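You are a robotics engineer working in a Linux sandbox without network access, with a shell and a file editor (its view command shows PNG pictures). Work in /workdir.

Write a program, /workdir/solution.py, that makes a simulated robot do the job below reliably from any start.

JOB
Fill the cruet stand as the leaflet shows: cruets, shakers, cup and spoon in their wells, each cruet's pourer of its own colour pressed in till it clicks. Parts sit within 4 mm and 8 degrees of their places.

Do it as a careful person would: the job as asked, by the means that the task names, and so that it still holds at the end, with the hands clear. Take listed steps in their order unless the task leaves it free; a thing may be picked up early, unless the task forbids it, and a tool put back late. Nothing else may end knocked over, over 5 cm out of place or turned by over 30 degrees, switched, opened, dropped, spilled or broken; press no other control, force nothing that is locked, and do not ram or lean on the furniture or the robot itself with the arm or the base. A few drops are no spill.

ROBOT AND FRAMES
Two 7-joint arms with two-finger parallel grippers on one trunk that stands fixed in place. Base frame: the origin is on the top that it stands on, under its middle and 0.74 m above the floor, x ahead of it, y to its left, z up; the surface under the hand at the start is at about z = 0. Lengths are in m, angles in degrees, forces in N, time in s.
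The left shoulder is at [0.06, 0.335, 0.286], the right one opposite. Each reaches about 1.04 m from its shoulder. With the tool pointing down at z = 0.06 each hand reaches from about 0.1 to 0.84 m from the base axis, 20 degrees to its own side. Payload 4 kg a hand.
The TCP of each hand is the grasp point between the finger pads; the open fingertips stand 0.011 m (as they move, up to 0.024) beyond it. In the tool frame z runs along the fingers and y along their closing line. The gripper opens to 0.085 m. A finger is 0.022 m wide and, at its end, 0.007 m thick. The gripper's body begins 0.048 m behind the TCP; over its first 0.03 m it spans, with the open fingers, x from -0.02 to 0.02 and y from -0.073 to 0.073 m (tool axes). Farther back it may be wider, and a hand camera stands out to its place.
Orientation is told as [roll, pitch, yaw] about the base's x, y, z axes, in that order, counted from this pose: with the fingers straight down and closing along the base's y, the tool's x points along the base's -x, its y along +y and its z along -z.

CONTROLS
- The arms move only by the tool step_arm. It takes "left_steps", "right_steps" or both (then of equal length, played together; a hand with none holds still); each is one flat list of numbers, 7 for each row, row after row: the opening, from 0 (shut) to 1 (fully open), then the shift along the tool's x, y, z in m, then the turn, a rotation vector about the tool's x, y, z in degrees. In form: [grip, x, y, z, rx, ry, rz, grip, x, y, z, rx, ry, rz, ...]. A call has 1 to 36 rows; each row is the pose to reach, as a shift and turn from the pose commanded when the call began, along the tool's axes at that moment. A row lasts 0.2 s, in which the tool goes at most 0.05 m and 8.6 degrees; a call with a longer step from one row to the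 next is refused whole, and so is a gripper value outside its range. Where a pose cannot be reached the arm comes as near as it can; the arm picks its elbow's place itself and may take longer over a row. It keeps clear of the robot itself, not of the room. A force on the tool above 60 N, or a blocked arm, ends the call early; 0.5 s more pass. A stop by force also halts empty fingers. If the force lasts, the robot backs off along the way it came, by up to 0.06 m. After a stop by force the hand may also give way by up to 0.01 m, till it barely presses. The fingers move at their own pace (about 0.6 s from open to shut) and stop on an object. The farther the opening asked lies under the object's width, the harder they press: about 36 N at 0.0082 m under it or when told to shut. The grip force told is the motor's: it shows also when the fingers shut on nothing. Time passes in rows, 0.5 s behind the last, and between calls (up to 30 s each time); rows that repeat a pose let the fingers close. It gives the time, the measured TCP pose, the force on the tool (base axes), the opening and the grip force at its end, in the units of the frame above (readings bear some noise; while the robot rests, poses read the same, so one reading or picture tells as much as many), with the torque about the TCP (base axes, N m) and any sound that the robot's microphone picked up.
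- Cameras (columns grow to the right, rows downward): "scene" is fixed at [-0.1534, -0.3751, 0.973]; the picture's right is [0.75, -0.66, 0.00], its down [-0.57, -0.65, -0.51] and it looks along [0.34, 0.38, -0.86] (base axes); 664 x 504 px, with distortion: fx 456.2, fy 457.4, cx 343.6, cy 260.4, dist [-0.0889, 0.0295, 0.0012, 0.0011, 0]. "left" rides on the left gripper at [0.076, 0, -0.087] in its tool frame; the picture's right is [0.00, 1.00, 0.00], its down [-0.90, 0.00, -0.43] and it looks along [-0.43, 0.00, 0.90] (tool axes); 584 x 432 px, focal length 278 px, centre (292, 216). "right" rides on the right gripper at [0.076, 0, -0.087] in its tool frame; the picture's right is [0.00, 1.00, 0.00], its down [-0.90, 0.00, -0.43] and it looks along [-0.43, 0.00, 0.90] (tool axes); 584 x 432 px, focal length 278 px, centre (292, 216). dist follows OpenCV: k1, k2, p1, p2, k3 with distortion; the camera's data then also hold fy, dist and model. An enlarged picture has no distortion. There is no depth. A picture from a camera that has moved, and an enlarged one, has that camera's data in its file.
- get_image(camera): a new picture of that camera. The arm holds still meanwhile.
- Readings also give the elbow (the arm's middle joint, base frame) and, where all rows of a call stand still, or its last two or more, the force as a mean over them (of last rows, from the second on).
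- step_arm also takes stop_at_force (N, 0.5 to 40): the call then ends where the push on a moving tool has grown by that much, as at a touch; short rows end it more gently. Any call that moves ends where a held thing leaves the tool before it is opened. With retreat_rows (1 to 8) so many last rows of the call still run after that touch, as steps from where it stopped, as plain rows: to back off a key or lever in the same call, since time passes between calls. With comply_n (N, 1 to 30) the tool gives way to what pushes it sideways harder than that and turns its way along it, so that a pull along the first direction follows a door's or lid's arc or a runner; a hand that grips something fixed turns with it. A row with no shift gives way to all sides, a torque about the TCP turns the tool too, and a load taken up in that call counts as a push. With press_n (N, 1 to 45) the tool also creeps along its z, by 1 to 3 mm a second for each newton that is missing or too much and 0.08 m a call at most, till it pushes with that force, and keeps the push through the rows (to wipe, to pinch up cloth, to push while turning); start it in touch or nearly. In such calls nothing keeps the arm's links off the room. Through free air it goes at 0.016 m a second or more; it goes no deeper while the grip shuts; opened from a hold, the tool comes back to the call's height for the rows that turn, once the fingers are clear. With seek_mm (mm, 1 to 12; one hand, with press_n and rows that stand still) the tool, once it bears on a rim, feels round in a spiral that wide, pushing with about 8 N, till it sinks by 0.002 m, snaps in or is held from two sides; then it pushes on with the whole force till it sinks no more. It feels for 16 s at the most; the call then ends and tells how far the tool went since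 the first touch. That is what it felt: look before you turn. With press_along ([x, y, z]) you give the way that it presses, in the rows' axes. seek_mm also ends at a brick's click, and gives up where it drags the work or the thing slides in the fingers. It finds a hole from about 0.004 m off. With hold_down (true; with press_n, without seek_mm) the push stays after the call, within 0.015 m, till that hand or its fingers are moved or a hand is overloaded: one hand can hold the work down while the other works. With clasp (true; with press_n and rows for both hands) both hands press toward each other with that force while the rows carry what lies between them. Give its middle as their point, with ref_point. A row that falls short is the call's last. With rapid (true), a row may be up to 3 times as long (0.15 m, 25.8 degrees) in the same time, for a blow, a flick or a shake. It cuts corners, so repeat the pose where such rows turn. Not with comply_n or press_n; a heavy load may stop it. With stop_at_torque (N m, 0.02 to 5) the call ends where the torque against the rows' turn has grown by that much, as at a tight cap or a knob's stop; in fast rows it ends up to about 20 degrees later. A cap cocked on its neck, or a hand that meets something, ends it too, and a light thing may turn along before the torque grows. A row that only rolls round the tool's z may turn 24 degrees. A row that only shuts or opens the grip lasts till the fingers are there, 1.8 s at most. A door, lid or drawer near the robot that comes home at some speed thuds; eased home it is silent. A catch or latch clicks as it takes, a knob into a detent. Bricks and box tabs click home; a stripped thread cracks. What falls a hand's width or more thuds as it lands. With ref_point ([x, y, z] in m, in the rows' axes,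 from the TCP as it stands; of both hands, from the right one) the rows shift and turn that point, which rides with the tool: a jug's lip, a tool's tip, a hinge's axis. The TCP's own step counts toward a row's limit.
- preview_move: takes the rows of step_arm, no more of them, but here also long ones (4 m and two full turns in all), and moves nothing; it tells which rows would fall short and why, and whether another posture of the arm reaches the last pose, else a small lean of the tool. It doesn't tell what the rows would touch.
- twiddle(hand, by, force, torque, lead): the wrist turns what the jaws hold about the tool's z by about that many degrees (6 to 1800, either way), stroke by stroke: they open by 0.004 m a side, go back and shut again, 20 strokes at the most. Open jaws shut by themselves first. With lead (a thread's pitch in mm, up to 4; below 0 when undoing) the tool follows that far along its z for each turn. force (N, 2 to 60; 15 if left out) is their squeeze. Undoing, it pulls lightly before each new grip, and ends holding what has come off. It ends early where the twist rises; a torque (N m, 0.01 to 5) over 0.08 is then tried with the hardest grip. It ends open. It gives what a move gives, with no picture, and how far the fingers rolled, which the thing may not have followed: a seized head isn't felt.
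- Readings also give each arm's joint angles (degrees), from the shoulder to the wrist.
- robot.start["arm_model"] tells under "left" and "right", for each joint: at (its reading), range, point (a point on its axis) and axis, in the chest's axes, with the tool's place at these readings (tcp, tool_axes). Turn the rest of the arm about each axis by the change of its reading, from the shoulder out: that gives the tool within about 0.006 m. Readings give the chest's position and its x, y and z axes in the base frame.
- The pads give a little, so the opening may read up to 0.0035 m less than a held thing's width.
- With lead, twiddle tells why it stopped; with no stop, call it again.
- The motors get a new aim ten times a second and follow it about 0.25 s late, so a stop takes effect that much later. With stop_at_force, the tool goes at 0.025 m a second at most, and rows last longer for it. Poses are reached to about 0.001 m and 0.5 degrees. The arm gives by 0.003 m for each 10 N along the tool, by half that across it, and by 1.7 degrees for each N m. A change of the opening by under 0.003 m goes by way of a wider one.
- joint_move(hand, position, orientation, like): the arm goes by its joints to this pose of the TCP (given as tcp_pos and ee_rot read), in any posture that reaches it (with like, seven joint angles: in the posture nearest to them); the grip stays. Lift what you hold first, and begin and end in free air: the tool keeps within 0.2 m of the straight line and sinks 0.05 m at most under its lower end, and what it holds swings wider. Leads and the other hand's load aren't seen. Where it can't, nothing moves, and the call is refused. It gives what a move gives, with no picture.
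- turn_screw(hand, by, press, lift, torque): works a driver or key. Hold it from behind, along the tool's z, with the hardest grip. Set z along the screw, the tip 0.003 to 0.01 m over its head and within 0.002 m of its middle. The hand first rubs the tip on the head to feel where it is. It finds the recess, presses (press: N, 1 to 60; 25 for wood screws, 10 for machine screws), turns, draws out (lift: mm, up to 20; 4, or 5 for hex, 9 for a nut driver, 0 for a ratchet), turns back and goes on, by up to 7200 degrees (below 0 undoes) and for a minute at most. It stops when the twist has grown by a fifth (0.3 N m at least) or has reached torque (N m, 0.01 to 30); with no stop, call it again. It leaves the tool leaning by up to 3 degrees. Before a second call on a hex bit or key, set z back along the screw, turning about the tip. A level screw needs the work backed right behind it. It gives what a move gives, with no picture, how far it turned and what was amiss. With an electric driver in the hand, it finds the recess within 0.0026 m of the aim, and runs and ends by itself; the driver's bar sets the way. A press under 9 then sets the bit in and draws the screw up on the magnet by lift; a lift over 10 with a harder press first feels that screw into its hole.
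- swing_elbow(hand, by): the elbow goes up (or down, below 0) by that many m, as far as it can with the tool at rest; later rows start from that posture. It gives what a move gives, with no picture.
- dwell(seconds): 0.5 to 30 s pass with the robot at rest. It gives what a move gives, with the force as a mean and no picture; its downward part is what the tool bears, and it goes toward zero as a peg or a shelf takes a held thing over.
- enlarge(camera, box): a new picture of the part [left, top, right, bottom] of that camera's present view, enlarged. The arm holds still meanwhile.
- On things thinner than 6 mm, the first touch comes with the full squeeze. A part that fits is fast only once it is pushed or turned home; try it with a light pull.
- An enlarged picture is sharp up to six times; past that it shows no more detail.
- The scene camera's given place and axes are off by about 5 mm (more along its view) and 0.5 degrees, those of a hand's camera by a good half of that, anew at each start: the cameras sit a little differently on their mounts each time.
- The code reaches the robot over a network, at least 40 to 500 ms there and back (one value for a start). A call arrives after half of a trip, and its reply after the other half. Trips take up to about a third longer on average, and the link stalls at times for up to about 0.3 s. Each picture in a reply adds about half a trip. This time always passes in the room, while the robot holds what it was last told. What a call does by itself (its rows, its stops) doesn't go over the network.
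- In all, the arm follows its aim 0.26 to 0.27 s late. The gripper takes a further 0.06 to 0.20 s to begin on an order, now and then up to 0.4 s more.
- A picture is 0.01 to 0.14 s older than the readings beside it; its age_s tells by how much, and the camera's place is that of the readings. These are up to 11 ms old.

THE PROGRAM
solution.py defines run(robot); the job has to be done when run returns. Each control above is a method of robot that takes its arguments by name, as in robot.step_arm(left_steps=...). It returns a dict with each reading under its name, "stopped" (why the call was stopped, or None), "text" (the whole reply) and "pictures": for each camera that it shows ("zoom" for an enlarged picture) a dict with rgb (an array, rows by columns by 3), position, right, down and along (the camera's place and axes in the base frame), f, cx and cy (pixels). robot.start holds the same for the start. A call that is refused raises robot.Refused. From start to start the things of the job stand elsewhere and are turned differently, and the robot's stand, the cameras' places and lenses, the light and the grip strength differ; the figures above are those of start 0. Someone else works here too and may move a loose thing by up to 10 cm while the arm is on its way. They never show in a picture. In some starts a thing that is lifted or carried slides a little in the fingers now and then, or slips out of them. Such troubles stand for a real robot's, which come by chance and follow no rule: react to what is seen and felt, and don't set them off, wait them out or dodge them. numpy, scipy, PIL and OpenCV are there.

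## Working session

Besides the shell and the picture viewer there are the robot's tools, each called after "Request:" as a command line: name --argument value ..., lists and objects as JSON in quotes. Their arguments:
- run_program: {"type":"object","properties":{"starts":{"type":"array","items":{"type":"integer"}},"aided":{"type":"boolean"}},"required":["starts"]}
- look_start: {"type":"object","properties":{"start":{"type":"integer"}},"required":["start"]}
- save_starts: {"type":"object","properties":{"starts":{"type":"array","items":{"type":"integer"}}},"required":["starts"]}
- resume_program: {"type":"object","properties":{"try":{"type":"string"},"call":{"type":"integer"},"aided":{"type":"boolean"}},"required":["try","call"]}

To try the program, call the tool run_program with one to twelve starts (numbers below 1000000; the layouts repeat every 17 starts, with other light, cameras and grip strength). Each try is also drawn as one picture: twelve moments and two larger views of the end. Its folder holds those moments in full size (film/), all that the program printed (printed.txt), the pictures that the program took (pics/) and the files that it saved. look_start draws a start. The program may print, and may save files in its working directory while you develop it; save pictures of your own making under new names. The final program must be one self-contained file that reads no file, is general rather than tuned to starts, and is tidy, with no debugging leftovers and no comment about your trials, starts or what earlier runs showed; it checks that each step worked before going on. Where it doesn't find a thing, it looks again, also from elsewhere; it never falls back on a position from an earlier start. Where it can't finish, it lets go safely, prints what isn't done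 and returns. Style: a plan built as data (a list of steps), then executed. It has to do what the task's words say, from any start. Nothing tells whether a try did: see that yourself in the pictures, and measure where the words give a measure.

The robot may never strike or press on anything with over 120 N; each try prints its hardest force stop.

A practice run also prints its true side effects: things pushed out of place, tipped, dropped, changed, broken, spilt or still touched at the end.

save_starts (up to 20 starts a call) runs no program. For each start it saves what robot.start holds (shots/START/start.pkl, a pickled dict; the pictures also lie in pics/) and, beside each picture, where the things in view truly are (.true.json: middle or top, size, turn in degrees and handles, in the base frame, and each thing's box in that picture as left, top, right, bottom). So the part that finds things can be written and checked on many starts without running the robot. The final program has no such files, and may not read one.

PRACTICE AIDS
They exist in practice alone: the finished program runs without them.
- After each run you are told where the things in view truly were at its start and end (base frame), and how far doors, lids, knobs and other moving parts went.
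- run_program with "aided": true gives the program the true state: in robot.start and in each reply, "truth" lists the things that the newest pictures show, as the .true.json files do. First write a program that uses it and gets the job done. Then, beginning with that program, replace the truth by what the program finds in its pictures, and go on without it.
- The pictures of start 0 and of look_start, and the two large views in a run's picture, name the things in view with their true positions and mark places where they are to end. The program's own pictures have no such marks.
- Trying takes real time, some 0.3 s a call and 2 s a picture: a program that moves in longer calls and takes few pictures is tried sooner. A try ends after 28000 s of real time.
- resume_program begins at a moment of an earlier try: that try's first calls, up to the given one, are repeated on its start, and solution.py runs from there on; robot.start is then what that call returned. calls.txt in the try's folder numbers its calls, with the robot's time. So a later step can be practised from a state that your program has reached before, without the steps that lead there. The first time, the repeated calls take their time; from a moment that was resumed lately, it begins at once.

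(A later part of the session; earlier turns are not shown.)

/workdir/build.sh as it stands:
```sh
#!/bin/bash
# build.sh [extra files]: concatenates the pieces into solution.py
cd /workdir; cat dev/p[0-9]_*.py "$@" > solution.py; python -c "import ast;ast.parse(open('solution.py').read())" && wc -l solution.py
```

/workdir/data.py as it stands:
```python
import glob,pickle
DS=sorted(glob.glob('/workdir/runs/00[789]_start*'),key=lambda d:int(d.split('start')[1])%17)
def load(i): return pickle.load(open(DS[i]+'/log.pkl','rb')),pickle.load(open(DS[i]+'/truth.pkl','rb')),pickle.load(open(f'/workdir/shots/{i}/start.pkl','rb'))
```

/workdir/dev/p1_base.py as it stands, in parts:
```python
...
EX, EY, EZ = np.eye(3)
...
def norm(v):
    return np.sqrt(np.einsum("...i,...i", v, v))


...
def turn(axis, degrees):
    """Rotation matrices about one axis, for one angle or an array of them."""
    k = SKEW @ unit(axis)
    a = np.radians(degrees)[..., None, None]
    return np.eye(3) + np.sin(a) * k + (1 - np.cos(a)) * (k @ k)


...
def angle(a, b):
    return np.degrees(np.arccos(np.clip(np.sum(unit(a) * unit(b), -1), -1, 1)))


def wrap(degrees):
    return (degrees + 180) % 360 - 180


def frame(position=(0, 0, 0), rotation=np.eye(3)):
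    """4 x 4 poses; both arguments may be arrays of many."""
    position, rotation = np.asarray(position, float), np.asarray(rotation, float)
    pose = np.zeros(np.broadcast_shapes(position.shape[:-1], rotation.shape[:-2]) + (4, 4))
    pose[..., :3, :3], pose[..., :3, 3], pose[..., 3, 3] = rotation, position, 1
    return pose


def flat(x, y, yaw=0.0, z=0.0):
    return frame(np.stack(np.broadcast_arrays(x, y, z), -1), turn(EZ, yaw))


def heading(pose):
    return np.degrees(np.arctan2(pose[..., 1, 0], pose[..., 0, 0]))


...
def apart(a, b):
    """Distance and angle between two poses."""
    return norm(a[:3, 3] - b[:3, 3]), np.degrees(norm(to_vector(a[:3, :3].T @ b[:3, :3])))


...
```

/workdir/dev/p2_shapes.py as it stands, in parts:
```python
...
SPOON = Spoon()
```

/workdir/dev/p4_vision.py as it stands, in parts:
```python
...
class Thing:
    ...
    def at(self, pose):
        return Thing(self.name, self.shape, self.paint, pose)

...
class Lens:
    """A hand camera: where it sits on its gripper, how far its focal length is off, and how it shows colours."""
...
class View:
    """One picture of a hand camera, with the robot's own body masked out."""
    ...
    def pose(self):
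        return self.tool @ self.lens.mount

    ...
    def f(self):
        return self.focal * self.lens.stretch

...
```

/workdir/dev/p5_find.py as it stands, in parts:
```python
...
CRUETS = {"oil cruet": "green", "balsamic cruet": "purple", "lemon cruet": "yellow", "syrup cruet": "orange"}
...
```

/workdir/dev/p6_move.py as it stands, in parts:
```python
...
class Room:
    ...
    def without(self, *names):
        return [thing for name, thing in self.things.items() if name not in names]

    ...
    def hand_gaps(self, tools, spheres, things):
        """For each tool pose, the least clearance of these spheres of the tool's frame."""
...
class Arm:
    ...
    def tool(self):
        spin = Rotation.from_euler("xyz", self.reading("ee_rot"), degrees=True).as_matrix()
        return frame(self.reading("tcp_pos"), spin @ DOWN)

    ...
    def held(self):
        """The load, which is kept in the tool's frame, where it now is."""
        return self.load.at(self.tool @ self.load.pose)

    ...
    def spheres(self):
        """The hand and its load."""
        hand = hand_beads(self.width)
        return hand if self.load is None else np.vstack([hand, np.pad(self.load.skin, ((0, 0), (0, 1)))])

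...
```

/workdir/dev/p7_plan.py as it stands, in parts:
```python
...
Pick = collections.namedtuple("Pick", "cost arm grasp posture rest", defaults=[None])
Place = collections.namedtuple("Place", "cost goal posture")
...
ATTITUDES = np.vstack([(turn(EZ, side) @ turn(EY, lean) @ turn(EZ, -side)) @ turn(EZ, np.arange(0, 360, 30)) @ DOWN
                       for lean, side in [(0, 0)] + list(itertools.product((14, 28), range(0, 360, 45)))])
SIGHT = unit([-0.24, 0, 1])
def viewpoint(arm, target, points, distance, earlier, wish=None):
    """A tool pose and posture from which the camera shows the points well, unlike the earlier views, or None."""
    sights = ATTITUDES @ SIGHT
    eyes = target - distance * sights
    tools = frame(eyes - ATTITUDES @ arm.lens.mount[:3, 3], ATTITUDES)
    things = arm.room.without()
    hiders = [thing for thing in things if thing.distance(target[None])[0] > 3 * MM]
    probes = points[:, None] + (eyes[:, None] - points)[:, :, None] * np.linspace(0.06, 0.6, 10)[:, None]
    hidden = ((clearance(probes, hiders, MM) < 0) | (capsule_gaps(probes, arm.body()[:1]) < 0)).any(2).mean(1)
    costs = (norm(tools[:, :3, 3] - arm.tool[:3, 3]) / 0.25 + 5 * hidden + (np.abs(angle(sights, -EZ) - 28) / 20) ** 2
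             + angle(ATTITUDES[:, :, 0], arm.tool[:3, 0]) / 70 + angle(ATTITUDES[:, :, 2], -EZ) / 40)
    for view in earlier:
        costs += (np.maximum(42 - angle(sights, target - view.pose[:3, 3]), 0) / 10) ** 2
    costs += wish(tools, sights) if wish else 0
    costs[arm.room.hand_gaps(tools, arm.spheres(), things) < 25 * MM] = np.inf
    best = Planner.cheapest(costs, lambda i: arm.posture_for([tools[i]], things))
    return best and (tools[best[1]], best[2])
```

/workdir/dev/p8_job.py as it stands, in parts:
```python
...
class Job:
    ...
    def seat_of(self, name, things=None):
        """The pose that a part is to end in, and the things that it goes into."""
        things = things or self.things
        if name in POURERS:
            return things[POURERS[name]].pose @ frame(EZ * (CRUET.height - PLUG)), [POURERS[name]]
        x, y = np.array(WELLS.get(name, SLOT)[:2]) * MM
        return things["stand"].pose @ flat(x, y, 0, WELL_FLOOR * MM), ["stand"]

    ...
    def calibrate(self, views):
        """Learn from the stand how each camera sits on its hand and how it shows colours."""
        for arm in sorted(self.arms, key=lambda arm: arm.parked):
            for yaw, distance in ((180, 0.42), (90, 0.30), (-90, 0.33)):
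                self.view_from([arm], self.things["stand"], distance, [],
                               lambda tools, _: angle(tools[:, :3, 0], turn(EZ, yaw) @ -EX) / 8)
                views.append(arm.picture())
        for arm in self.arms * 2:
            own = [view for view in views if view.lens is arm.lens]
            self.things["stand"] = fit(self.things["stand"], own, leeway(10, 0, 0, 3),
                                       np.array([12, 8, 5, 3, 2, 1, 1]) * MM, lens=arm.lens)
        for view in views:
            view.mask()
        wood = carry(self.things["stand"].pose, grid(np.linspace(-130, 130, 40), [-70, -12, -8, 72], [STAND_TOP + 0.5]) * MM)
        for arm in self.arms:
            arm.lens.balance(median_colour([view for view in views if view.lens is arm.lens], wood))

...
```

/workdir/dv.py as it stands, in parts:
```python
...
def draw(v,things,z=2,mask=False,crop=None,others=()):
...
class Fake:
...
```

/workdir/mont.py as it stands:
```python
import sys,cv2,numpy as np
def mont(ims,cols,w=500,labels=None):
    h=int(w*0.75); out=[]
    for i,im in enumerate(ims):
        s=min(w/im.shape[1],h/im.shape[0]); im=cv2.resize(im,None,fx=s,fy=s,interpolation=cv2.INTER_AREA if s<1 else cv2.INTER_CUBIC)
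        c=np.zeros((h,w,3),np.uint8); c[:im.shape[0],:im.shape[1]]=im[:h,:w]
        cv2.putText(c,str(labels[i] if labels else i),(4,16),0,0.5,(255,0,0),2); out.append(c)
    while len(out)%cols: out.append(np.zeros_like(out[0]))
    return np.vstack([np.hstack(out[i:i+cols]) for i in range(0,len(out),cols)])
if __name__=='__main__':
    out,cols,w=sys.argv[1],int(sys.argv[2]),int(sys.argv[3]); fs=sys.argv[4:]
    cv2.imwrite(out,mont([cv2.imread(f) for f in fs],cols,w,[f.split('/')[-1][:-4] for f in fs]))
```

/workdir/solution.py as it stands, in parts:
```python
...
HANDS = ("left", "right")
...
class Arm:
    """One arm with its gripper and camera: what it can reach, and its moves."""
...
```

```bash
cd /workdir && ls runs/013_start0/film; cat > dev/x_debug.py <<'EOF'


# ================================================================ development logging (not part of the final program)
import functools, pickle, time, traceback
_log = open("log.txt", "w", buffering=1)
_state = dict(clock=0, truth={}, stack=[], views=0, job=None)
_dump = open("views.pkl", "wb")
_TRUE = {"cup": "steel mixing cup", "spoon": "steel tablespoon", "stand": "cruet stand"}
np.set_printoptions(precision=1, suppress=True, linewidth=200)
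_print = print


def _say(*a):
    _log.write("%6.1f %s%s\n" % (_state["clock"], " " * len(_state["stack"]), " ".join(str(x) for x in a)))


def print(*a):
    _say("PRINT", *a)
    _print("%.0fs" % _state["clock"], *(str(x)[:110] for x in a))


def _err(thing):
    t = _state["truth"].get(_TRUE.get(thing.name, thing.name))
    if t is None or thing.pose is None:
        return ""
    tilt = angle(thing.pose[:3, 2], EZ)
    if thing.shape is SPOON:
        tilt = angle(-thing.pose[:3, 1], EZ)
    return " err%s tilt %.0f/%s yaw %.0f/%s" % ((thing.centre - t["centre"]) * 1e3, tilt, t["tilt"], heading(thing.pose), t["yaw"])


def _show(x):
    if isinstance(x, Thing):
        return x.name if x.pose is None else "%s@%s%s" % (x.name, np.round(x.centre * 1e3), _err(x))
    if isinstance(x, Pick):
        return "Pick(%s c%.1f slant%.0f w%.0f z%.0f rest%s)" % (x.arm.hand, x.cost, angle(x.grasp.tool[:3, 2], -EZ), x.grasp.width * 1e3, x.grasp.tool[2, 3] * 1e3, None if x.rest is None else np.round(x.rest[:3, 3] * 1e3))
    if isinstance(x, Place):
        return "Place(c%.1f %s yaw%.0f)" % (x.cost, np.round(x.goal[:3, 3] * 1e3), heading(x.goal))
    if isinstance(x, Arm):
        return x.hand
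    if isinstance(x, View):
        return "v%d" % x.number
    if isinstance(x, (list, tuple)):
        return "[" + ",".join(_show(y) for y in x[:14]) + "]"
    if isinstance(x, np.ndarray) and x.shape == (4, 4):
        return "P%s" % np.round(x[:3, 3] * 1e3)
    if isinstance(x, (float, np.floating)):
        return "%.2f" % x
    return str(x)[:40] if isinstance(x, (str, bool, np.bool_, int, type(None))) else "."


def _wrap(cls, name, enter=True, after=None):
    inner = getattr(cls, name)

    @functools.wraps(inner)
    def outer(self, *a, **k):
        if enter:
            _say(">", name, *map(_show, a))
        _state["stack"].append(name)
        t0 = time.process_time()
        try:
            r = inner(self, *a, **k)
        finally:
            _state["stack"].pop()
        more = after(self, r, *a) if after else ""
        if r is not None or more or not enter:
            _say("<", name, _show(a[0]) if a and not enter else "", "=", _show(r), more, "cpu%.0f" % (time.process_time() - t0))
        return r
    setattr(cls, name, outer)


def _record(kind, **data):
    pickle.dump(dict(kind=kind, clock=_state["clock"], stack=list(_state["stack"]), **data), _dump)
    _dump.flush()


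def _snapshot(job):
    return dict(things={n: t.pose for n, t in job.things.items()}, seated=set(job.seated), bounds=job.room.bounds.copy(),
                loads={a.hand: (a.load.name, a.load.pose) for a in job.arms if a.load is not None}, truth=dict(_state["truth"]),
                readings={k: v for k, v in job.arms[0].readings.items() if k.startswith(HANDS)})


class _Spy:
    def __init__(self, robot):
        self.robot, self.start, self.Refused = robot, robot.start, robot.Refused

    def __getattr__(self, name):
        def call(**k):
            r = getattr(self.robot, name)(**k)
            _state["clock"] = r.get("clock", _state["clock"])
            _state["truth"].update({t["name"]: t for t in r.get("truth") or []})
            _state["calls"] = _state.get("calls", 0) + 1
            if name in ("get_image", "enlarge"):
                _state["picture"] = r["pictures"]["zoom" if name == "enlarge" else k["camera"]]
            h = k.get("hand") or ("left" if "left_steps" in k else "right")
            opts = {a: b for a, b in k.items() if a in ("stop_at_force", "press_n", "seek_mm")}
            if opts or r.get("stopped") or r.get("heard"):
                _say("call", _state["calls"], name, opts, np.array(r[h + "_tcp_pos"]) * 1e3, "F", r[h + "_ft_force"], "w%.1f" % (r[h + "_width"] * 1e3),
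                     "heard:%s" % r["heard"] if r.get("heard") else "", ("STOP " + r["stopped"][:160]) if r.get("stopped") else "")
            return r
        return call


_picture, _balance = Arm.picture, Lens.balance


def _picture2(self, *a, **k):
    view = _picture(self, *a, **k)
    view.number = _state["views"]
    _state["views"] += 1
    p = dict(_state["picture"])
    p["rgb"] = cv2.imencode(".png", np.asarray(p["rgb"], np.uint8))[1].tobytes()
    _record("view", number=view.number, picture=p, hand=self.hand, tool=view.tool, body=view.body, mount=self.lens.mount, stretch=self.lens.stretch,
            balance=getattr(self.lens, "balanced", None), call=_state["calls"], **_snapshot(_state["job"]))
    return view


def _balance2(self, wood, doubt=1.0):
    self.balanced = wood, doubt
    _balance(self, wood, doubt)


Arm.picture, Lens.balance = _picture2, _balance2
_support, _polish, _find_part = support, polish, find_part


def support(thing, views, others):
    s = _support(thing, views, others)
    if _state["stack"] and _state["stack"][-1] in ("take", "sitting", "check_stand") and not _state.get("quiet"):
        _say("support", _show(thing), _show(views), "%.2f" % s)
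    _state["best"] = max(_state.get("best", 0), s)
    return s


def _quiet(f):
    def g(*a, **k):
        outer, _state["quiet"] = _state.get("quiet"), True
        r = f(*a, **k)
        _state["quiet"] = outer
        if not outer:
            _say(f.__name__, _show(a[1]), _show(r))
        return r
    return g


polish, find_part, find_furniture, labelled = map(_quiet, (polish, find_part, find_furniture, labelled))
_measure = Job.measure_load


def _measure2(self, arm):
    before, _state["best"] = arm.held, 0
    _measure(self, arm)
    _say("load v%d best %.2f moved %s %.1fdeg w%.1f" % (_state["views"] - 1, _state["best"], (arm.held.centre - before.centre) * 1e3, apart(before.pose, arm.held.pose)[1], arm.width * 1e3), _show(arm.held))


Job.measure_load = _measure2
for _n in ("survey", "make_room", "seat", "face_labels", "inspect", "finish", "bring", "take", "put", "lower", "let_go", "set_aside", "clear_round", "overview", "calibrate", "free_hands", "look"):
    _wrap(Job, _n)
for _n in ("sitting", "check_stand", "choose_place", "measure_load", "refresh"):
    _wrap(Job, _n, False)
_wrap(Job, "search", True, lambda s, r, names, v: "\n        ".join([""] + [_show(s.things[n]) if n in s.things else n + " MISSING" for n in names]))
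_wrap(Job, "read_labels", True, lambda s, r, *a: str({n[:3]: round(e, 1) for n, e in s.label_errors.items()}))
_wrap(Planner, "way", False)
_run, _init = run, Job.__init__


def _init2(self, robot):
    _init(self, robot)
    _state["job"] = self


Job.__init__ = _init2


def run(robot):
    try:
        _run(_Spy(robot))
    except Exception:
        _log.write(traceback.format_exc())
        _print(traceback.format_exc()[-500:])
    job, T = _state["job"], _state["truth"]
    _record("end", **_snapshot(job))
    if "cruet stand" in T:
        stand, bad = flat(*T["cruet stand"]["centre"][:2], T["cruet stand"]["yaw"]), []
        things = {"stand": job.furniture[0].at(stand)}
        for n in ORDER:
            things[n] = job.parts[n].at(job.seat_of(n, things)[0])
            t = T.get(_TRUE.get(n, n))
            if t:
                e, yaw = norm(things[n].centre - t["centre"]) * 1e3, wrap(t["yaw"] - T["cruet stand"]["yaw"])
                _say("FINAL", n, "%.1f" % e, t["tilt"], yaw)
                if e > 3 or n in CRUETS and abs(yaw) > 5 or n != "spoon" and t["tilt"] > 4:
                    bad.append("%s %.0fmm t%s y%.0f" % (n, e, t["tilt"], yaw))
        _print("truth:", bad or "all good", "cpu %.0f views %d" % (time.process_time(), _state["views"]))
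EOF
./build.sh dev/x_debug.py
```

```text
00_0s.png
01_13s.png
02_20s.png
03_31s.png
04_43s.png
05_49s.png
06_62s.png
07_70s.png
08_82s.png
09_94s.png
10_100s.png
11_108s.png
2016 solution.py
```

Request:
run_program --starts '[0,5]' --aided true

```text
start 0: the program ran to its end; ended at 78 s after 43 calls; force stops 0; side effects: none; picture: runs/014_start0/film.png
truly, at the start (base frame, m): cruet stand middle [0.322, 0.069, 0.019], turned -93.0 degrees; oil cruet middle [0.457, 0.24, 0.071], turned 36.0 degrees; balsamic cruet middle [0.39, 0.538, 0.059], turned 90.0 degrees; lemon cruet middle [0.2, 0.432, 0.059], turned 11.0 degrees; syrup cruet middle [0.262, 0.269, 0.071], turned -105.0 degrees; steel mixing cup middle [0.193, -0.181, 0.028], turned -32.0 degrees; steel tablespoon middle [0.288, -0.117, 0.024], turned 104.0 degrees; salt shaker middle [0.306, 0.335, 0.047], turned 127.0 degrees; pepper shaker middle [0.181, 0.206, 0.035], turned -59.0 degrees; green pourer middle [0.205, -0.346, 0.029], turned 59.0 degrees; purple pourer middle [0.488, -0.341, 0.041], turned -26.0 degrees; yellow pourer middle [0.2, -0.262, 0.029], turned 152.0 degrees; orange pourer middle [0.442, -0.252, 0.041], turned 15.0 degrees; drying board middle [0.372, -0.238, 0.018], turned -90.0 degrees; leaflet middle [0.62, 0.042, 0.133], turned -92.0 degrees; bamboo board middle [0.359, 0.361, 0.006], turned -90.0 degrees
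truly, at the end (base frame, m): cruet stand middle [0.322, 0.069, 0.019], turned -93.0 degrees; oil cruet middle [0.457, 0.24, 0.071], turned 36.0 degrees; balsamic cruet middle [0.39, 0.538, 0.059], turned 90.0 degrees; lemon cruet middle [0.2, 0.432, 0.059], turned 11.0 degrees; syrup cruet middle [0.262, 0.269, 0.071], turned -105.0 degrees; steel mixing cup middle [0.193, -0.181, 0.028], turned -32.0 degrees; steel tablespoon middle [0.288, -0.117, 0.024], turned 104.0 degrees; salt shaker middle [0.306, 0.335, 0.047], turned 127.0 degrees; pepper shaker middle [0.181, 0.206, 0.035], turned -59.0 degrees; green pourer middle [0.205, -0.346, 0.029], turned 59.0 degrees; purple pourer middle [0.488, -0.341, 0.041], turned -26.0 degrees; yellow pourer middle [0.2, -0.262, 0.029], turned 152.0 degrees; orange pourer middle [0.442, -0.252, 0.041], turned 15.0 degrees
68s no place to look at the stand from
78s Not done: the oil cruet is not in its place; the balsamic cruet is not in its place; the lemon cruet is not in
truth: ['oil cruet 114mm t0 y129', 'balsamic cruet 439mm t0 y-177', 'lemon cruet 431mm t0 y104', 'syrup cruet 318mm t0 y-12', 'green pourer 552mm t0 y152', 'purple pourer 470mm t0 y67', 'yellow pourer 357mm t0 y-115', 'orange pourer 257mm t0 y108', 'salt shaker 301mm t0 y-140', 'pepper shaker 258mm t0 y34', 'cup 360mm t0 y61', 'spoon 220mm t93 y-163'] cpu 3 views 8

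start 5: the program ran to its end; ended at 75 s after 45 calls; force stops 0; side effects: none; picture: runs/014_start5/film.png
truly, at the start (base frame, m): cruet stand middle [0.259, 0.023, 0.019], turned -180.0 degrees; oil cruet middle [0.195, 0.394, 0.059], turned -83.0 degrees; balsamic cruet middle [0.352, 0.318, 0.071], turned 159.0 degrees; lemon cruet middle [0.462, 0.39, 0.071], turned -171.0 degrees; syrup cruet middle [0.324, 0.533, 0.059], turned -133.0 degrees; steel mixing cup middle [0.368, -0.133, 0.04], turned 174.0 degrees; steel tablespoon middle [0.462, -0.283, 0.016], turned -6.0 degrees; salt shaker middle [0.467, 0.184, 0.035], turned 45.0 degrees; pepper shaker middle [0.453, 0.532, 0.017], turned 2.0 degrees; green pourer middle [0.467, -0.099, 0.041], turned 100.0 degrees; purple pourer middle [0.332, -0.313, 0.041], turned -160.0 degrees; yellow pourer middle [0.48, -0.156, 0.041], turned -123.0 degrees; orange pourer middle [0.452, -0.027, 0.029], turned 24.0 degrees; drying board middle [0.358, -0.209, 0.018], turned -97.0 degrees; bamboo board middle [0.348, 0.358, 0.006], turned -89.0 degrees; leaflet middle [0.628, 0.064, 0.133], turned -89.0 degrees
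truly, at the end (base frame, m): cruet stand middle [0.259, 0.023, 0.019], turned -180.0 degrees; oil cruet middle [0.195, 0.394, 0.059], turned -83.0 degrees; balsamic cruet middle [0.352, 0.318, 0.071], turned 159.0 degrees; lemon cruet middle [0.462, 0.39, 0.071], turned -171.0 degrees; syrup cruet middle [0.324, 0.533, 0.059], turned -133.0 degrees; steel mixing cup middle [0.368, -0.133, 0.04], turned 174.0 degrees; steel tablespoon middle [0.462, -0.283, 0.016], turned -6.0 degrees; salt shaker middle [0.467, 0.184, 0.035], turned 45.0 degrees; pepper shaker middle [0.453, 0.532, 0.017], turned 2.0 degrees; green pourer middle [0.467, -0.099, 0.041], turned 100.0 degrees; purple pourer middle [0.332, -0.313, 0.041], turned -160.0 degrees; yellow pourer middle [0.48, -0.156, 0.041], turned -123.0 degrees; orange pourer middle [0.452, -0.027, 0.029], turned 24.0 degrees
66s no place to look at the stand from
75s Not done: the oil cruet is not in its place; the balsamic cruet is not in its place; the lemon cruet is not in
truth: ['oil cruet 445mm t0 y97', 'balsamic cruet 342mm t0 y-21', 'lemon cruet 472mm t0 y9', 'syrup cruet 576mm t0 y47', 'green pourer 171mm t0 y-80', 'purple pourer 315mm t0 y20', 'yellow pourer 308mm t0 y57', 'orange pourer 316mm t0 y-156', 'salt shaker 277mm t0 y-135', 'pepper shaker 563mm t90 y-178', 'cup 193mm t0 y-6', 'spoon 379mm t81 y174'] cpu 3 views 8
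```

```bash
cd /workdir && cat runs/014_start0/log.txt | cut -c1-220; sed -i 's/((180, 0.42), (90, 0.30), (-90, 0.33))/((180, 0.45), (90, 0.33), (-90, 0.36))/' dev/p8_job.py; ./build.sh dev/x_debug.py
```

```text
   0.0 > survey [oil cruet,balsamic cruet,lemon cruet,syrup cruet,green pourer,purple pourer,yellow pourer,orange pourer,salt shaker,pepper shaker,cup,spoon]
   3.2  > overview
  68.3  < overview  = [v0,v1,v2,v3,v4,v5,v6,v7]  cpu0
  68.3  find_furniture [v0,v1,v2,v3,v4,v5,v6,v7] [0.48,stand@[318.  70.  19.] err[-4.3  1.5  0. ] tilt 0/0 yaw -93/-93.0]
  68.3  find_furniture [v0,v1,v2,v3,v4,v5,v6,v7] [0.35,drying board@[ 371. -235.   18.] err[-1.2  2.8  0. ] tilt 0/0 yaw -90/-90.0]
  68.3  find_furniture [v0,v1,v2,v3,v4,v5,v6,v7] [0.26,bamboo board@[358. 360.   6.] err[-1.3 -1.4  0. ] tilt 0/0 yaw -91/-90.0]
  68.3  find_furniture [v0,v1,v2,v3,v4,v5,v6,v7] [0.30,leaflet@[620.  53. 132.] err[-0.4 11.2 -0.5] tilt 0/0 yaw -93/-92.0]
  68.3  > calibrate [v0,v1,v2,v3,v4,v5,v6,v7]
  68.3 PRINT no place to look at the stand from
  68.3 > finish
  68.3  > free_hands
  77.5  PRINT Not done: the oil cruet is not in its place; the balsamic cruet is not in its place; the lemon cruet is not in its place; the syrup cruet is not in its place; the green pourer is not in its place; the purpl
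  77.5 FINAL oil cruet 114.1 0 129.0
  77.5 FINAL balsamic cruet 438.6 0 -177.0
  77.5 FINAL lemon cruet 430.6 0 104.0
  77.5 FINAL syrup cruet 317.6 0 -12.0
  77.5 FINAL green pourer 551.6 0 152.0
  77.5 FINAL purple pourer 470.0 0 67.0
  77.5 FINAL yellow pourer 357.0 0 -115.0
  77.5 FINAL orange pourer 256.7 0 108.0
  77.5 FINAL salt shaker 300.8 0 -140.0
  77.5 FINAL pepper shaker 258.3 0 34.0
  77.5 FINAL cup 359.6 0 61.0
  77.5 FINAL spoon 220.5 93 -163.0
2016 solution.py
```

Request:
run_program --starts '[0,5]' --aided true

```text
start 0: the program ran to its end; ended at 78 s after 43 calls; force stops 0; side effects: none; picture: runs/015_start0/film.png
truly, at the start (base frame, m): cruet stand middle [0.322, 0.069, 0.019], turned -93.0 degrees; oil cruet middle [0.457, 0.24, 0.071], turned 36.0 degrees; balsamic cruet middle [0.39, 0.538, 0.059], turned 90.0 degrees; lemon cruet middle [0.2, 0.432, 0.059], turned 11.0 degrees; syrup cruet middle [0.262, 0.269, 0.071], turned -105.0 degrees; steel mixing cup middle [0.193, -0.181, 0.028], turned -32.0 degrees; steel tablespoon middle [0.288, -0.117, 0.024], turned 104.0 degrees; salt shaker middle [0.306, 0.335, 0.047], turned 127.0 degrees; pepper shaker middle [0.181, 0.206, 0.035], turned -59.0 degrees; green pourer middle [0.205, -0.346, 0.029], turned 59.0 degrees; purple pourer middle [0.488, -0.341, 0.041], turned -26.0 degrees; yellow pourer middle [0.2, -0.262, 0.029], turned 152.0 degrees; orange pourer middle [0.442, -0.252, 0.041], turned 15.0 degrees; drying board middle [0.372, -0.238, 0.018], turned -90.0 degrees; leaflet middle [0.62, 0.042, 0.133], turned -92.0 degrees; bamboo board middle [0.359, 0.361, 0.006], turned -90.0 degrees
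truly, at the end (base frame, m): cruet stand middle [0.322, 0.069, 0.019], turned -93.0 degrees; oil cruet middle [0.457, 0.24, 0.071], turned 36.0 degrees; balsamic cruet middle [0.39, 0.538, 0.059], turned 90.0 degrees; lemon cruet middle [0.2, 0.432, 0.059], turned 11.0 degrees; syrup cruet middle [0.262, 0.269, 0.071], turned -105.0 degrees; steel mixing cup middle [0.193, -0.181, 0.028], turned -32.0 degrees; steel tablespoon middle [0.288, -0.117, 0.024], turned 104.0 degrees; salt shaker middle [0.306, 0.335, 0.047], turned 127.0 degrees; pepper shaker middle [0.181, 0.206, 0.035], turned -59.0 degrees; green pourer middle [0.205, -0.346, 0.029], turned 59.0 degrees; purple pourer middle [0.488, -0.341, 0.041], turned -26.0 degrees; yellow pourer middle [0.2, -0.262, 0.029], turned 152.0 degrees; orange pourer middle [0.442, -0.252, 0.041], turned 15.0 degrees
68s no place to look at the stand from
78s Not done: the oil cruet is not in its place; the balsamic cruet is not in its place; the lemon cruet is not in
truth: ['oil cruet 114mm t0 y129', 'balsamic cruet 439mm t0 y-177', 'lemon cruet 431mm t0 y104', 'syrup cruet 318mm t0 y-12', 'green pourer 552mm t0 y152', 'purple pourer 470mm t0 y67', 'yellow pourer 357mm t0 y-115', 'orange pourer 257mm t0 y108', 'salt shaker 301mm t0 y-140', 'pepper shaker 258mm t0 y34', 'cup 360mm t0 y61', 'spoon 220mm t93 y-163'] cpu 3 views 8

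start 5: the program ran to its end; ended at 75 s after 45 calls; force stops 0; side effects: none; picture: runs/015_start5/film.png
truly, at the start (base frame, m): cruet stand middle [0.259, 0.023, 0.019], turned -180.0 degrees; oil cruet middle [0.195, 0.394, 0.059], turned -83.0 degrees; balsamic cruet middle [0.352, 0.318, 0.071], turned 159.0 degrees; lemon cruet middle [0.462, 0.39, 0.071], turned -171.0 degrees; syrup cruet middle [0.324, 0.533, 0.059], turned -133.0 degrees; steel mixing cup middle [0.368, -0.133, 0.04], turned 174.0 degrees; steel tablespoon middle [0.462, -0.283, 0.016], turned -6.0 degrees; salt shaker middle [0.467, 0.184, 0.035], turned 45.0 degrees; pepper shaker middle [0.453, 0.532, 0.017], turned 2.0 degrees; green pourer middle [0.467, -0.099, 0.041], turned 100.0 degrees; purple pourer middle [0.332, -0.313, 0.041], turned -160.0 degrees; yellow pourer middle [0.48, -0.156, 0.041], turned -123.0 degrees; orange pourer middle [0.452, -0.027, 0.029], turned 24.0 degrees; drying board middle [0.358, -0.209, 0.018], turned -97.0 degrees; bamboo board middle [0.348, 0.358, 0.006], turned -89.0 degrees; leaflet middle [0.628, 0.064, 0.133], turned -89.0 degrees
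truly, at the end (base frame, m): cruet stand middle [0.259, 0.023, 0.019], turned -180.0 degrees; oil cruet middle [0.195, 0.394, 0.059], turned -83.0 degrees; balsamic cruet middle [0.352, 0.318, 0.071], turned 159.0 degrees; lemon cruet middle [0.462, 0.39, 0.071], turned -171.0 degrees; syrup cruet middle [0.324, 0.533, 0.059], turned -133.0 degrees; steel mixing cup middle [0.368, -0.133, 0.04], turned 174.0 degrees; steel tablespoon middle [0.462, -0.283, 0.016], turned -6.0 degrees; salt shaker middle [0.467, 0.184, 0.035], turned 45.0 degrees; pepper shaker middle [0.453, 0.532, 0.017], turned 2.0 degrees; green pourer middle [0.467, -0.099, 0.041], turned 100.0 degrees; purple pourer middle [0.332, -0.313, 0.041], turned -160.0 degrees; yellow pourer middle [0.48, -0.156, 0.041], turned -123.0 degrees; orange pourer middle [0.452, -0.027, 0.029], turned 24.0 degrees
66s no place to look at the stand from
75s Not done: the oil cruet is not in its place; the balsamic cruet is not in its place; the lemon cruet is not in
truth: ['oil cruet 445mm t0 y97', 'balsamic cruet 342mm t0 y-21', 'lemon cruet 472mm t0 y9', 'syrup cruet 576mm t0 y47', 'green pourer 171mm t0 y-80', 'purple pourer 315mm t0 y20', 'yellow pourer 308mm t0 y57', 'orange pourer 316mm t0 y-156', 'salt shaker 277mm t0 y-135', 'pepper shaker 563mm t90 y-178', 'cup 193mm t0 y-6', 'spoon 379mm t81 y174'] cpu 3 views 8
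```

```bash
cd /workdir && cat > rp.py <<'EOF'
"""replay helper: R=Run('015_start0'); R.view(n); R.job(n)"""
from dv import *
class Run:
    def __init__(s,name):
        s.dir='/workdir/runs/'+name; s.recs=[]; f=open(s.dir+'/views.pkl','rb')
        while True:
            try: s.recs.append(pickle.load(f))
            except Exception: break
        s.layout=int(name.split('start')[1].split('_')[0])%17; s.lenses={}; s.S=pickle.load(open(f'/workdir/shots/{s.layout}/start.pkl','rb'))
    def lens(s,r):
        key=(r['hand'],r['mount'].tobytes(),r['balance'] and r['balance'][1])
        if key not in s.lenses:
            l=Lens(s.S['pictures'][r['hand']],np.eye(4)); l.mount,l.stretch=r['mount'],r['stretch']
            if r['balance']: l.balance(*r['balance'])
            s.lenses[key]=l
        return s.lenses[key]
    def view(s,n,final=True):
        r=s.recs[n]; p=dict(r['picture']); p['rgb']=cv2.imdecode(np.frombuffer(p['rgb'],np.uint8),1)
        lr=[x for x in s.recs if x.get('hand')==r['hand']][-1] if final else r
        v=View(p,s.lens(lr),r['tool'],r['body']); v.raw=p['rgb']; v.number=n; v.hand=r['hand']; return v
    def job(s,n):
        r=s.recs[n]; j=Job(Fake(s.S)); j.arms[0].readings.update(r['readings']); j.room.bounds=r['bounds'].copy(); j.room.unseen_height=0
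        al={t.name:t for t in j.furniture}|j.parts
        j.things.update({k:al[k].at(p) for k,p in r['things'].items()}); j.seated=set(r['seated'])
        for a in j.arms:
            ls=[x for x in s.recs if x.get('hand')==a.hand]
            if ls: a.lens=s.lens(ls[-1])
            if a.hand in r['loads']: a.load=al[r['loads'][a.hand][0]].at(r['loads'][a.hand][1])
        return j
    def show(s,ns,z=1.0,cols=3,w=600,out='/workdir/tmp/m.png',extra=lambda n:[],mask=False,marks=True):
        ims=[]
        for n in ns:
            j=s.job(min(n+1,len(s.recs)-1)) ; j0=s.job(n); v=s.view(n)
            th=list(j0.things.values())+[a.held for a in j0.arms if a.load is not None]
            ims.append(draw(v,(th if marks else [])+extra(n),2,mask,others=th))
        cv2.imwrite(out,mont(ims,cols,w,['v%d %.0fs %s'%(n,s.recs[n]['clock'],'/'.join(s.recs[n]['stack'][-2:])) for n in ns]))
if __name__=='__main__':
    Run(sys.argv[1]).show([int(a) for a in sys.argv[2:] if a!='-'],cols=3 if len(sys.argv)>4 else 2,marks='-' not in sys.argv)
EOF
python - <<'EOF'
from rp import *
R=Run('015_start0'); j=R.job(-1); print(j.room.bounds, j.room.fixtures*1e3)
EOF
```

```text
[[ 0.   -0.55]
 [ 0.72  0.66]] [[   0.     0.    10.     0.     0.    40.    52. ]
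 [  50.    -6.   102.   -95.    -6.   102.    22. ]
 [  50.     6.   102.   -95.     6.   102.    22. ]
 [   0.     0.   110.  -190.     0.   800.    20. ]
 [  59.9  330.     0.    59.9  330.   285.7   52. ]
 [  59.9 -330.     0.    59.9 -330.   285.7   52. ]]
```

```bash
cd /workdir && python - <<'EOF'
from rp import *
R=Run('015_start0'); j=R.job(-1); j.room.unseen_height=0.19
st=j.things['stand']; print(len(st.skin))
for a in j.arms:
    pts=(st.skin[::len(st.skin)//8]+st.centre)/2+EZ*0.015
    for yaw,d in ((180, 0.45), (90, 0.33), (-90, 0.36)):
        print(a.hand,yaw,viewpoint(a,st.centre,pts,d,[],lambda tools,_: angle(tools[:,:3,0],turn(EZ,yaw)@-EX)/8) is not None)
    sights=ATTITUDES@SIGHT; tools=frame(st.centre-0.4*sights-ATTITUDES@a.lens.mount[:3,3],ATTITUDES)
    print(a.room.hand_gaps(tools,a.spheres(),a.room.without()).max())
EOF
```

```text
8
left 180 False
left 90 False
left -90 False
0.023000000000000007
right 180 False
right 90 False
right -90 False
0.023000000000000007
```

```bash
cd /workdir && sed -i 's/arm.spheres(), things) < 25 \* MM\]/arm.spheres(), things) < 22 * MM]/' dev/p7_plan.py && sed -i 's/((180, 0.45), (90, 0.33), (-90, 0.36))/((180, 0.44), (90, 0.32), (-90, 0.35))/' dev/p8_job.py && ./build.sh dev/x_debug.py
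```

```text
2016 solution.py
```

Request:
run_program --starts '[0,5]' --aided true

```text
start 0: the program ran to its end; ended at 411 s after 229 calls; force stops 0; side effects: none; picture: runs/016_start0/film.png
truly, at the start (base frame, m): cruet stand middle [0.322, 0.069, 0.019], turned -93.0 degrees; oil cruet middle [0.457, 0.24, 0.071], turned 36.0 degrees; balsamic cruet middle [0.39, 0.538, 0.059], turned 90.0 degrees; lemon cruet middle [0.2, 0.432, 0.059], turned 11.0 degrees; syrup cruet middle [0.262, 0.269, 0.071], turned -105.0 degrees; steel mixing cup middle [0.193, -0.181, 0.028], turned -32.0 degrees; steel tablespoon middle [0.288, -0.117, 0.024], turned 104.0 degrees; salt shaker middle [0.306, 0.335, 0.047], turned 127.0 degrees; pepper shaker middle [0.181, 0.206, 0.035], turned -59.0 degrees; green pourer middle [0.205, -0.346, 0.029], turned 59.0 degrees; purple pourer middle [0.488, -0.341, 0.041], turned -26.0 degrees; yellow pourer middle [0.2, -0.262, 0.029], turned 152.0 degrees; orange pourer middle [0.442, -0.252, 0.041], turned 15.0 degrees; drying board middle [0.372, -0.238, 0.018], turned -90.0 degrees; leaflet middle [0.62, 0.042, 0.133], turned -92.0 degrees; bamboo board middle [0.359, 0.361, 0.006], turned -90.0 degrees
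truly, at the end (base frame, m): cruet stand middle [0.322, 0.069, 0.019], turned -93.0 degrees; oil cruet middle [0.369, 0.167, 0.073], turned -93.0 degrees; balsamic cruet middle [0.364, 0.1, 0.073], turned -27.0 degrees; lemon cruet middle [0.449, 0.18, 0.022], turned -40.0 degrees; syrup cruet middle [0.262, 0.269, 0.071], turned -104.0 degrees; steel tablespoon middle [0.288, -0.117, 0.025], turned 105.0 degrees; salt shaker middle [0.306, 0.335, 0.047], turned 127.0 degrees; pepper shaker middle [0.181, 0.206, 0.035], turned -59.0 degrees; green pourer middle [0.205, -0.346, 0.029], turned 59.0 degrees; purple pourer middle [0.488, -0.341, 0.041], turned -26.0 degrees; yellow pourer middle [0.2, -0.262, 0.029], turned 152.0 degrees; orange pourer middle [0.442, -0.252, 0.041], turned 15.0 degrees
e lemon cruet from
410s no place to look at the lemon cruet from
410s no place to look at the lemon cruet from
410s no place to look at the lemon cruet from
410s no place to look at the lemon cruet from
410s no place to look at the lemon cruet from
410s no place to look at the lemon cruet from
410s no clear way for the left arm
410s no clear way for the left arm
410s no clear way for the left arm
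410s no clear way for the left arm
410s no clear way for the left arm
410s no clear way for the left arm
410s no clear way for the left arm
410s no clear way for the left arm
410s no clear way for the left arm
410s no clear way for the left arm
410s no clear way for the left arm
410s no clear way for the left arm
410s no clear way for the left arm
410s no clear way for the left arm
410s no clear way for the left arm
410s no clear way for the left arm
410s no clear way for the left arm
410s no clear way for the left arm
410s no clear way for the left arm
410s no clear way for the left arm
410s no clear way for the left arm
410s no clear way for the left arm
410s no clear way for the left arm
410s no clear way for the left arm
410s no clear way for the left arm
410s no clear way for the left arm
410s no clear way for the left arm
410s no clear way for the left arm
410s no clear way for the left arm
410s no clear way for the left arm
410s no clear way for the left arm
410s no clear way for the left arm
410s no clear way for the left arm
410s no clear way for the left arm
410s no clear way for the left arm
410s no clear way for the left arm
410s no clear way for the left arm
410s no clear way for the left arm
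410s no clear way for the left arm
410s no clear way for the left arm
410s no clear way for the left arm
410s no clear way for the left arm
410s no clear way for the left arm
410s no clear way for the left arm
410s no clear way for the left arm
410s no clear way for the left arm
410s no clear way for the left arm
410s no clear way for the left arm
410s no clear way for the left arm
410s no clear way for the left arm
410s Not done: the lemon cruet is not in its place; the syrup cruet is not in its place; the green pourer is not in
truth: ['balsamic cruet 2mm t0 y66', 'lemon cruet 178mm t90 y53', 'syrup cruet 318mm t0 y-11', 'green pourer 552mm t0 y152', 'purple pourer 470mm t0 y67', 'yellow pourer 357mm t0 y-115', 'orange pourer 257mm t0 y108', 'salt shaker 301mm t0 y-140', 'pepper shaker 258mm t0 y34', 'cup 360mm t0 y61', 'spoon 220mm t93 y-162'] cpu 69 views 45

start 5: the program ran to its end; ended at 1480 s after 1082 calls; force stops 0; side effects: none; picture: runs/016_start5/film.png
truly, at the start (base frame, m): cruet stand middle [0.259, 0.023, 0.019], turned -180.0 degrees; oil cruet middle [0.195, 0.394, 0.059], turned -83.0 degrees; balsamic cruet middle [0.352, 0.318, 0.071], turned 159.0 degrees; lemon cruet middle [0.462, 0.39, 0.071], turned -171.0 degrees; syrup cruet middle [0.324, 0.533, 0.059], turned -133.0 degrees; steel mixing cup middle [0.368, -0.133, 0.04], turned 174.0 degrees; steel tablespoon middle [0.462, -0.283, 0.016], turned -6.0 degrees; salt shaker middle [0.467, 0.184, 0.035], turned 45.0 degrees; pepper shaker middle [0.453, 0.532, 0.017], turned 2.0 degrees; green pourer middle [0.467, -0.099, 0.041], turned 100.0 degrees; purple pourer middle [0.332, -0.313, 0.041], turned -160.0 degrees; yellow pourer middle [0.48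, -0.156, 0.041], turned -123.0 degrees; orange pourer middle [0.452, -0.027, 0.029], turned 24.0 degrees; drying board middle [0.358, -0.209, 0.018], turned -97.0 degrees; bamboo board middle [0.348, 0.358, 0.006], turned -89.0 degrees; leaflet middle [0.628, 0.064, 0.133], turned -89.0 degrees
truly, at the end (base frame, m): cruet stand middle [0.259, 0.024, 0.019], turned 180.0 degrees; oil cruet middle [0.36, -0.019, 0.073], turned 178.0 degrees; balsamic cruet middle [0.291, -0.019, 0.073], turned -180.0 degrees; lemon cruet middle [0.226, -0.018, 0.073], turned 178.0 degrees; syrup cruet middle [0.159, -0.017, 0.073], turned -180.0 degrees; steel mixing cup middle [0.354, 0.059, 0.042], turned -171.0 degrees; steel tablespoon middle [0.245, 0.117, 0.038], turned -178.0 degrees; salt shaker middle [0.224, 0.053, 0.049], turned 75.0 degrees; pepper shaker middle [0.16, 0.056, 0.049], turned 156.0 degrees; green pourer middle [0.36, -0.019, 0.147], turned 100.0 degrees; purple pourer middle [0.291, -0.019, 0.147], turned -115.0 degrees; yellow pourer middle [0.226, -0.018, 0.147], turned -94.0 degrees; orange pourer middle [0.159, -0.017, 0.147], turned 39.0 degrees
1244s the spoon slipped out of the fingers
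1266s no way to take the spoon
1276s no way to take the spoon
1284s no way to take the spoon
1293s no way to take the spoon
1301s no way to take the spoon
1310s no way to take the spoon
1339s no way to take the spoon
1348s no way to take the spoon
1356s no way to take the spoon
1365s no way to take the spoon
1373s no way to take the spoon
1382s no way to take the spoon
1390s no way to take the spoon
1418s no way to take the spoon
1426s no way to take the spoon
1434s no way to take the spoon
1443s no way to take the spoon
1451s no way to take the spoon
1460s no way to take the spoon
1468s no way to take the spoon
1480s Not done: the spoon is not in its place.
truth: ['spoon 90mm t118 y2'] cpu 96 views 303
```

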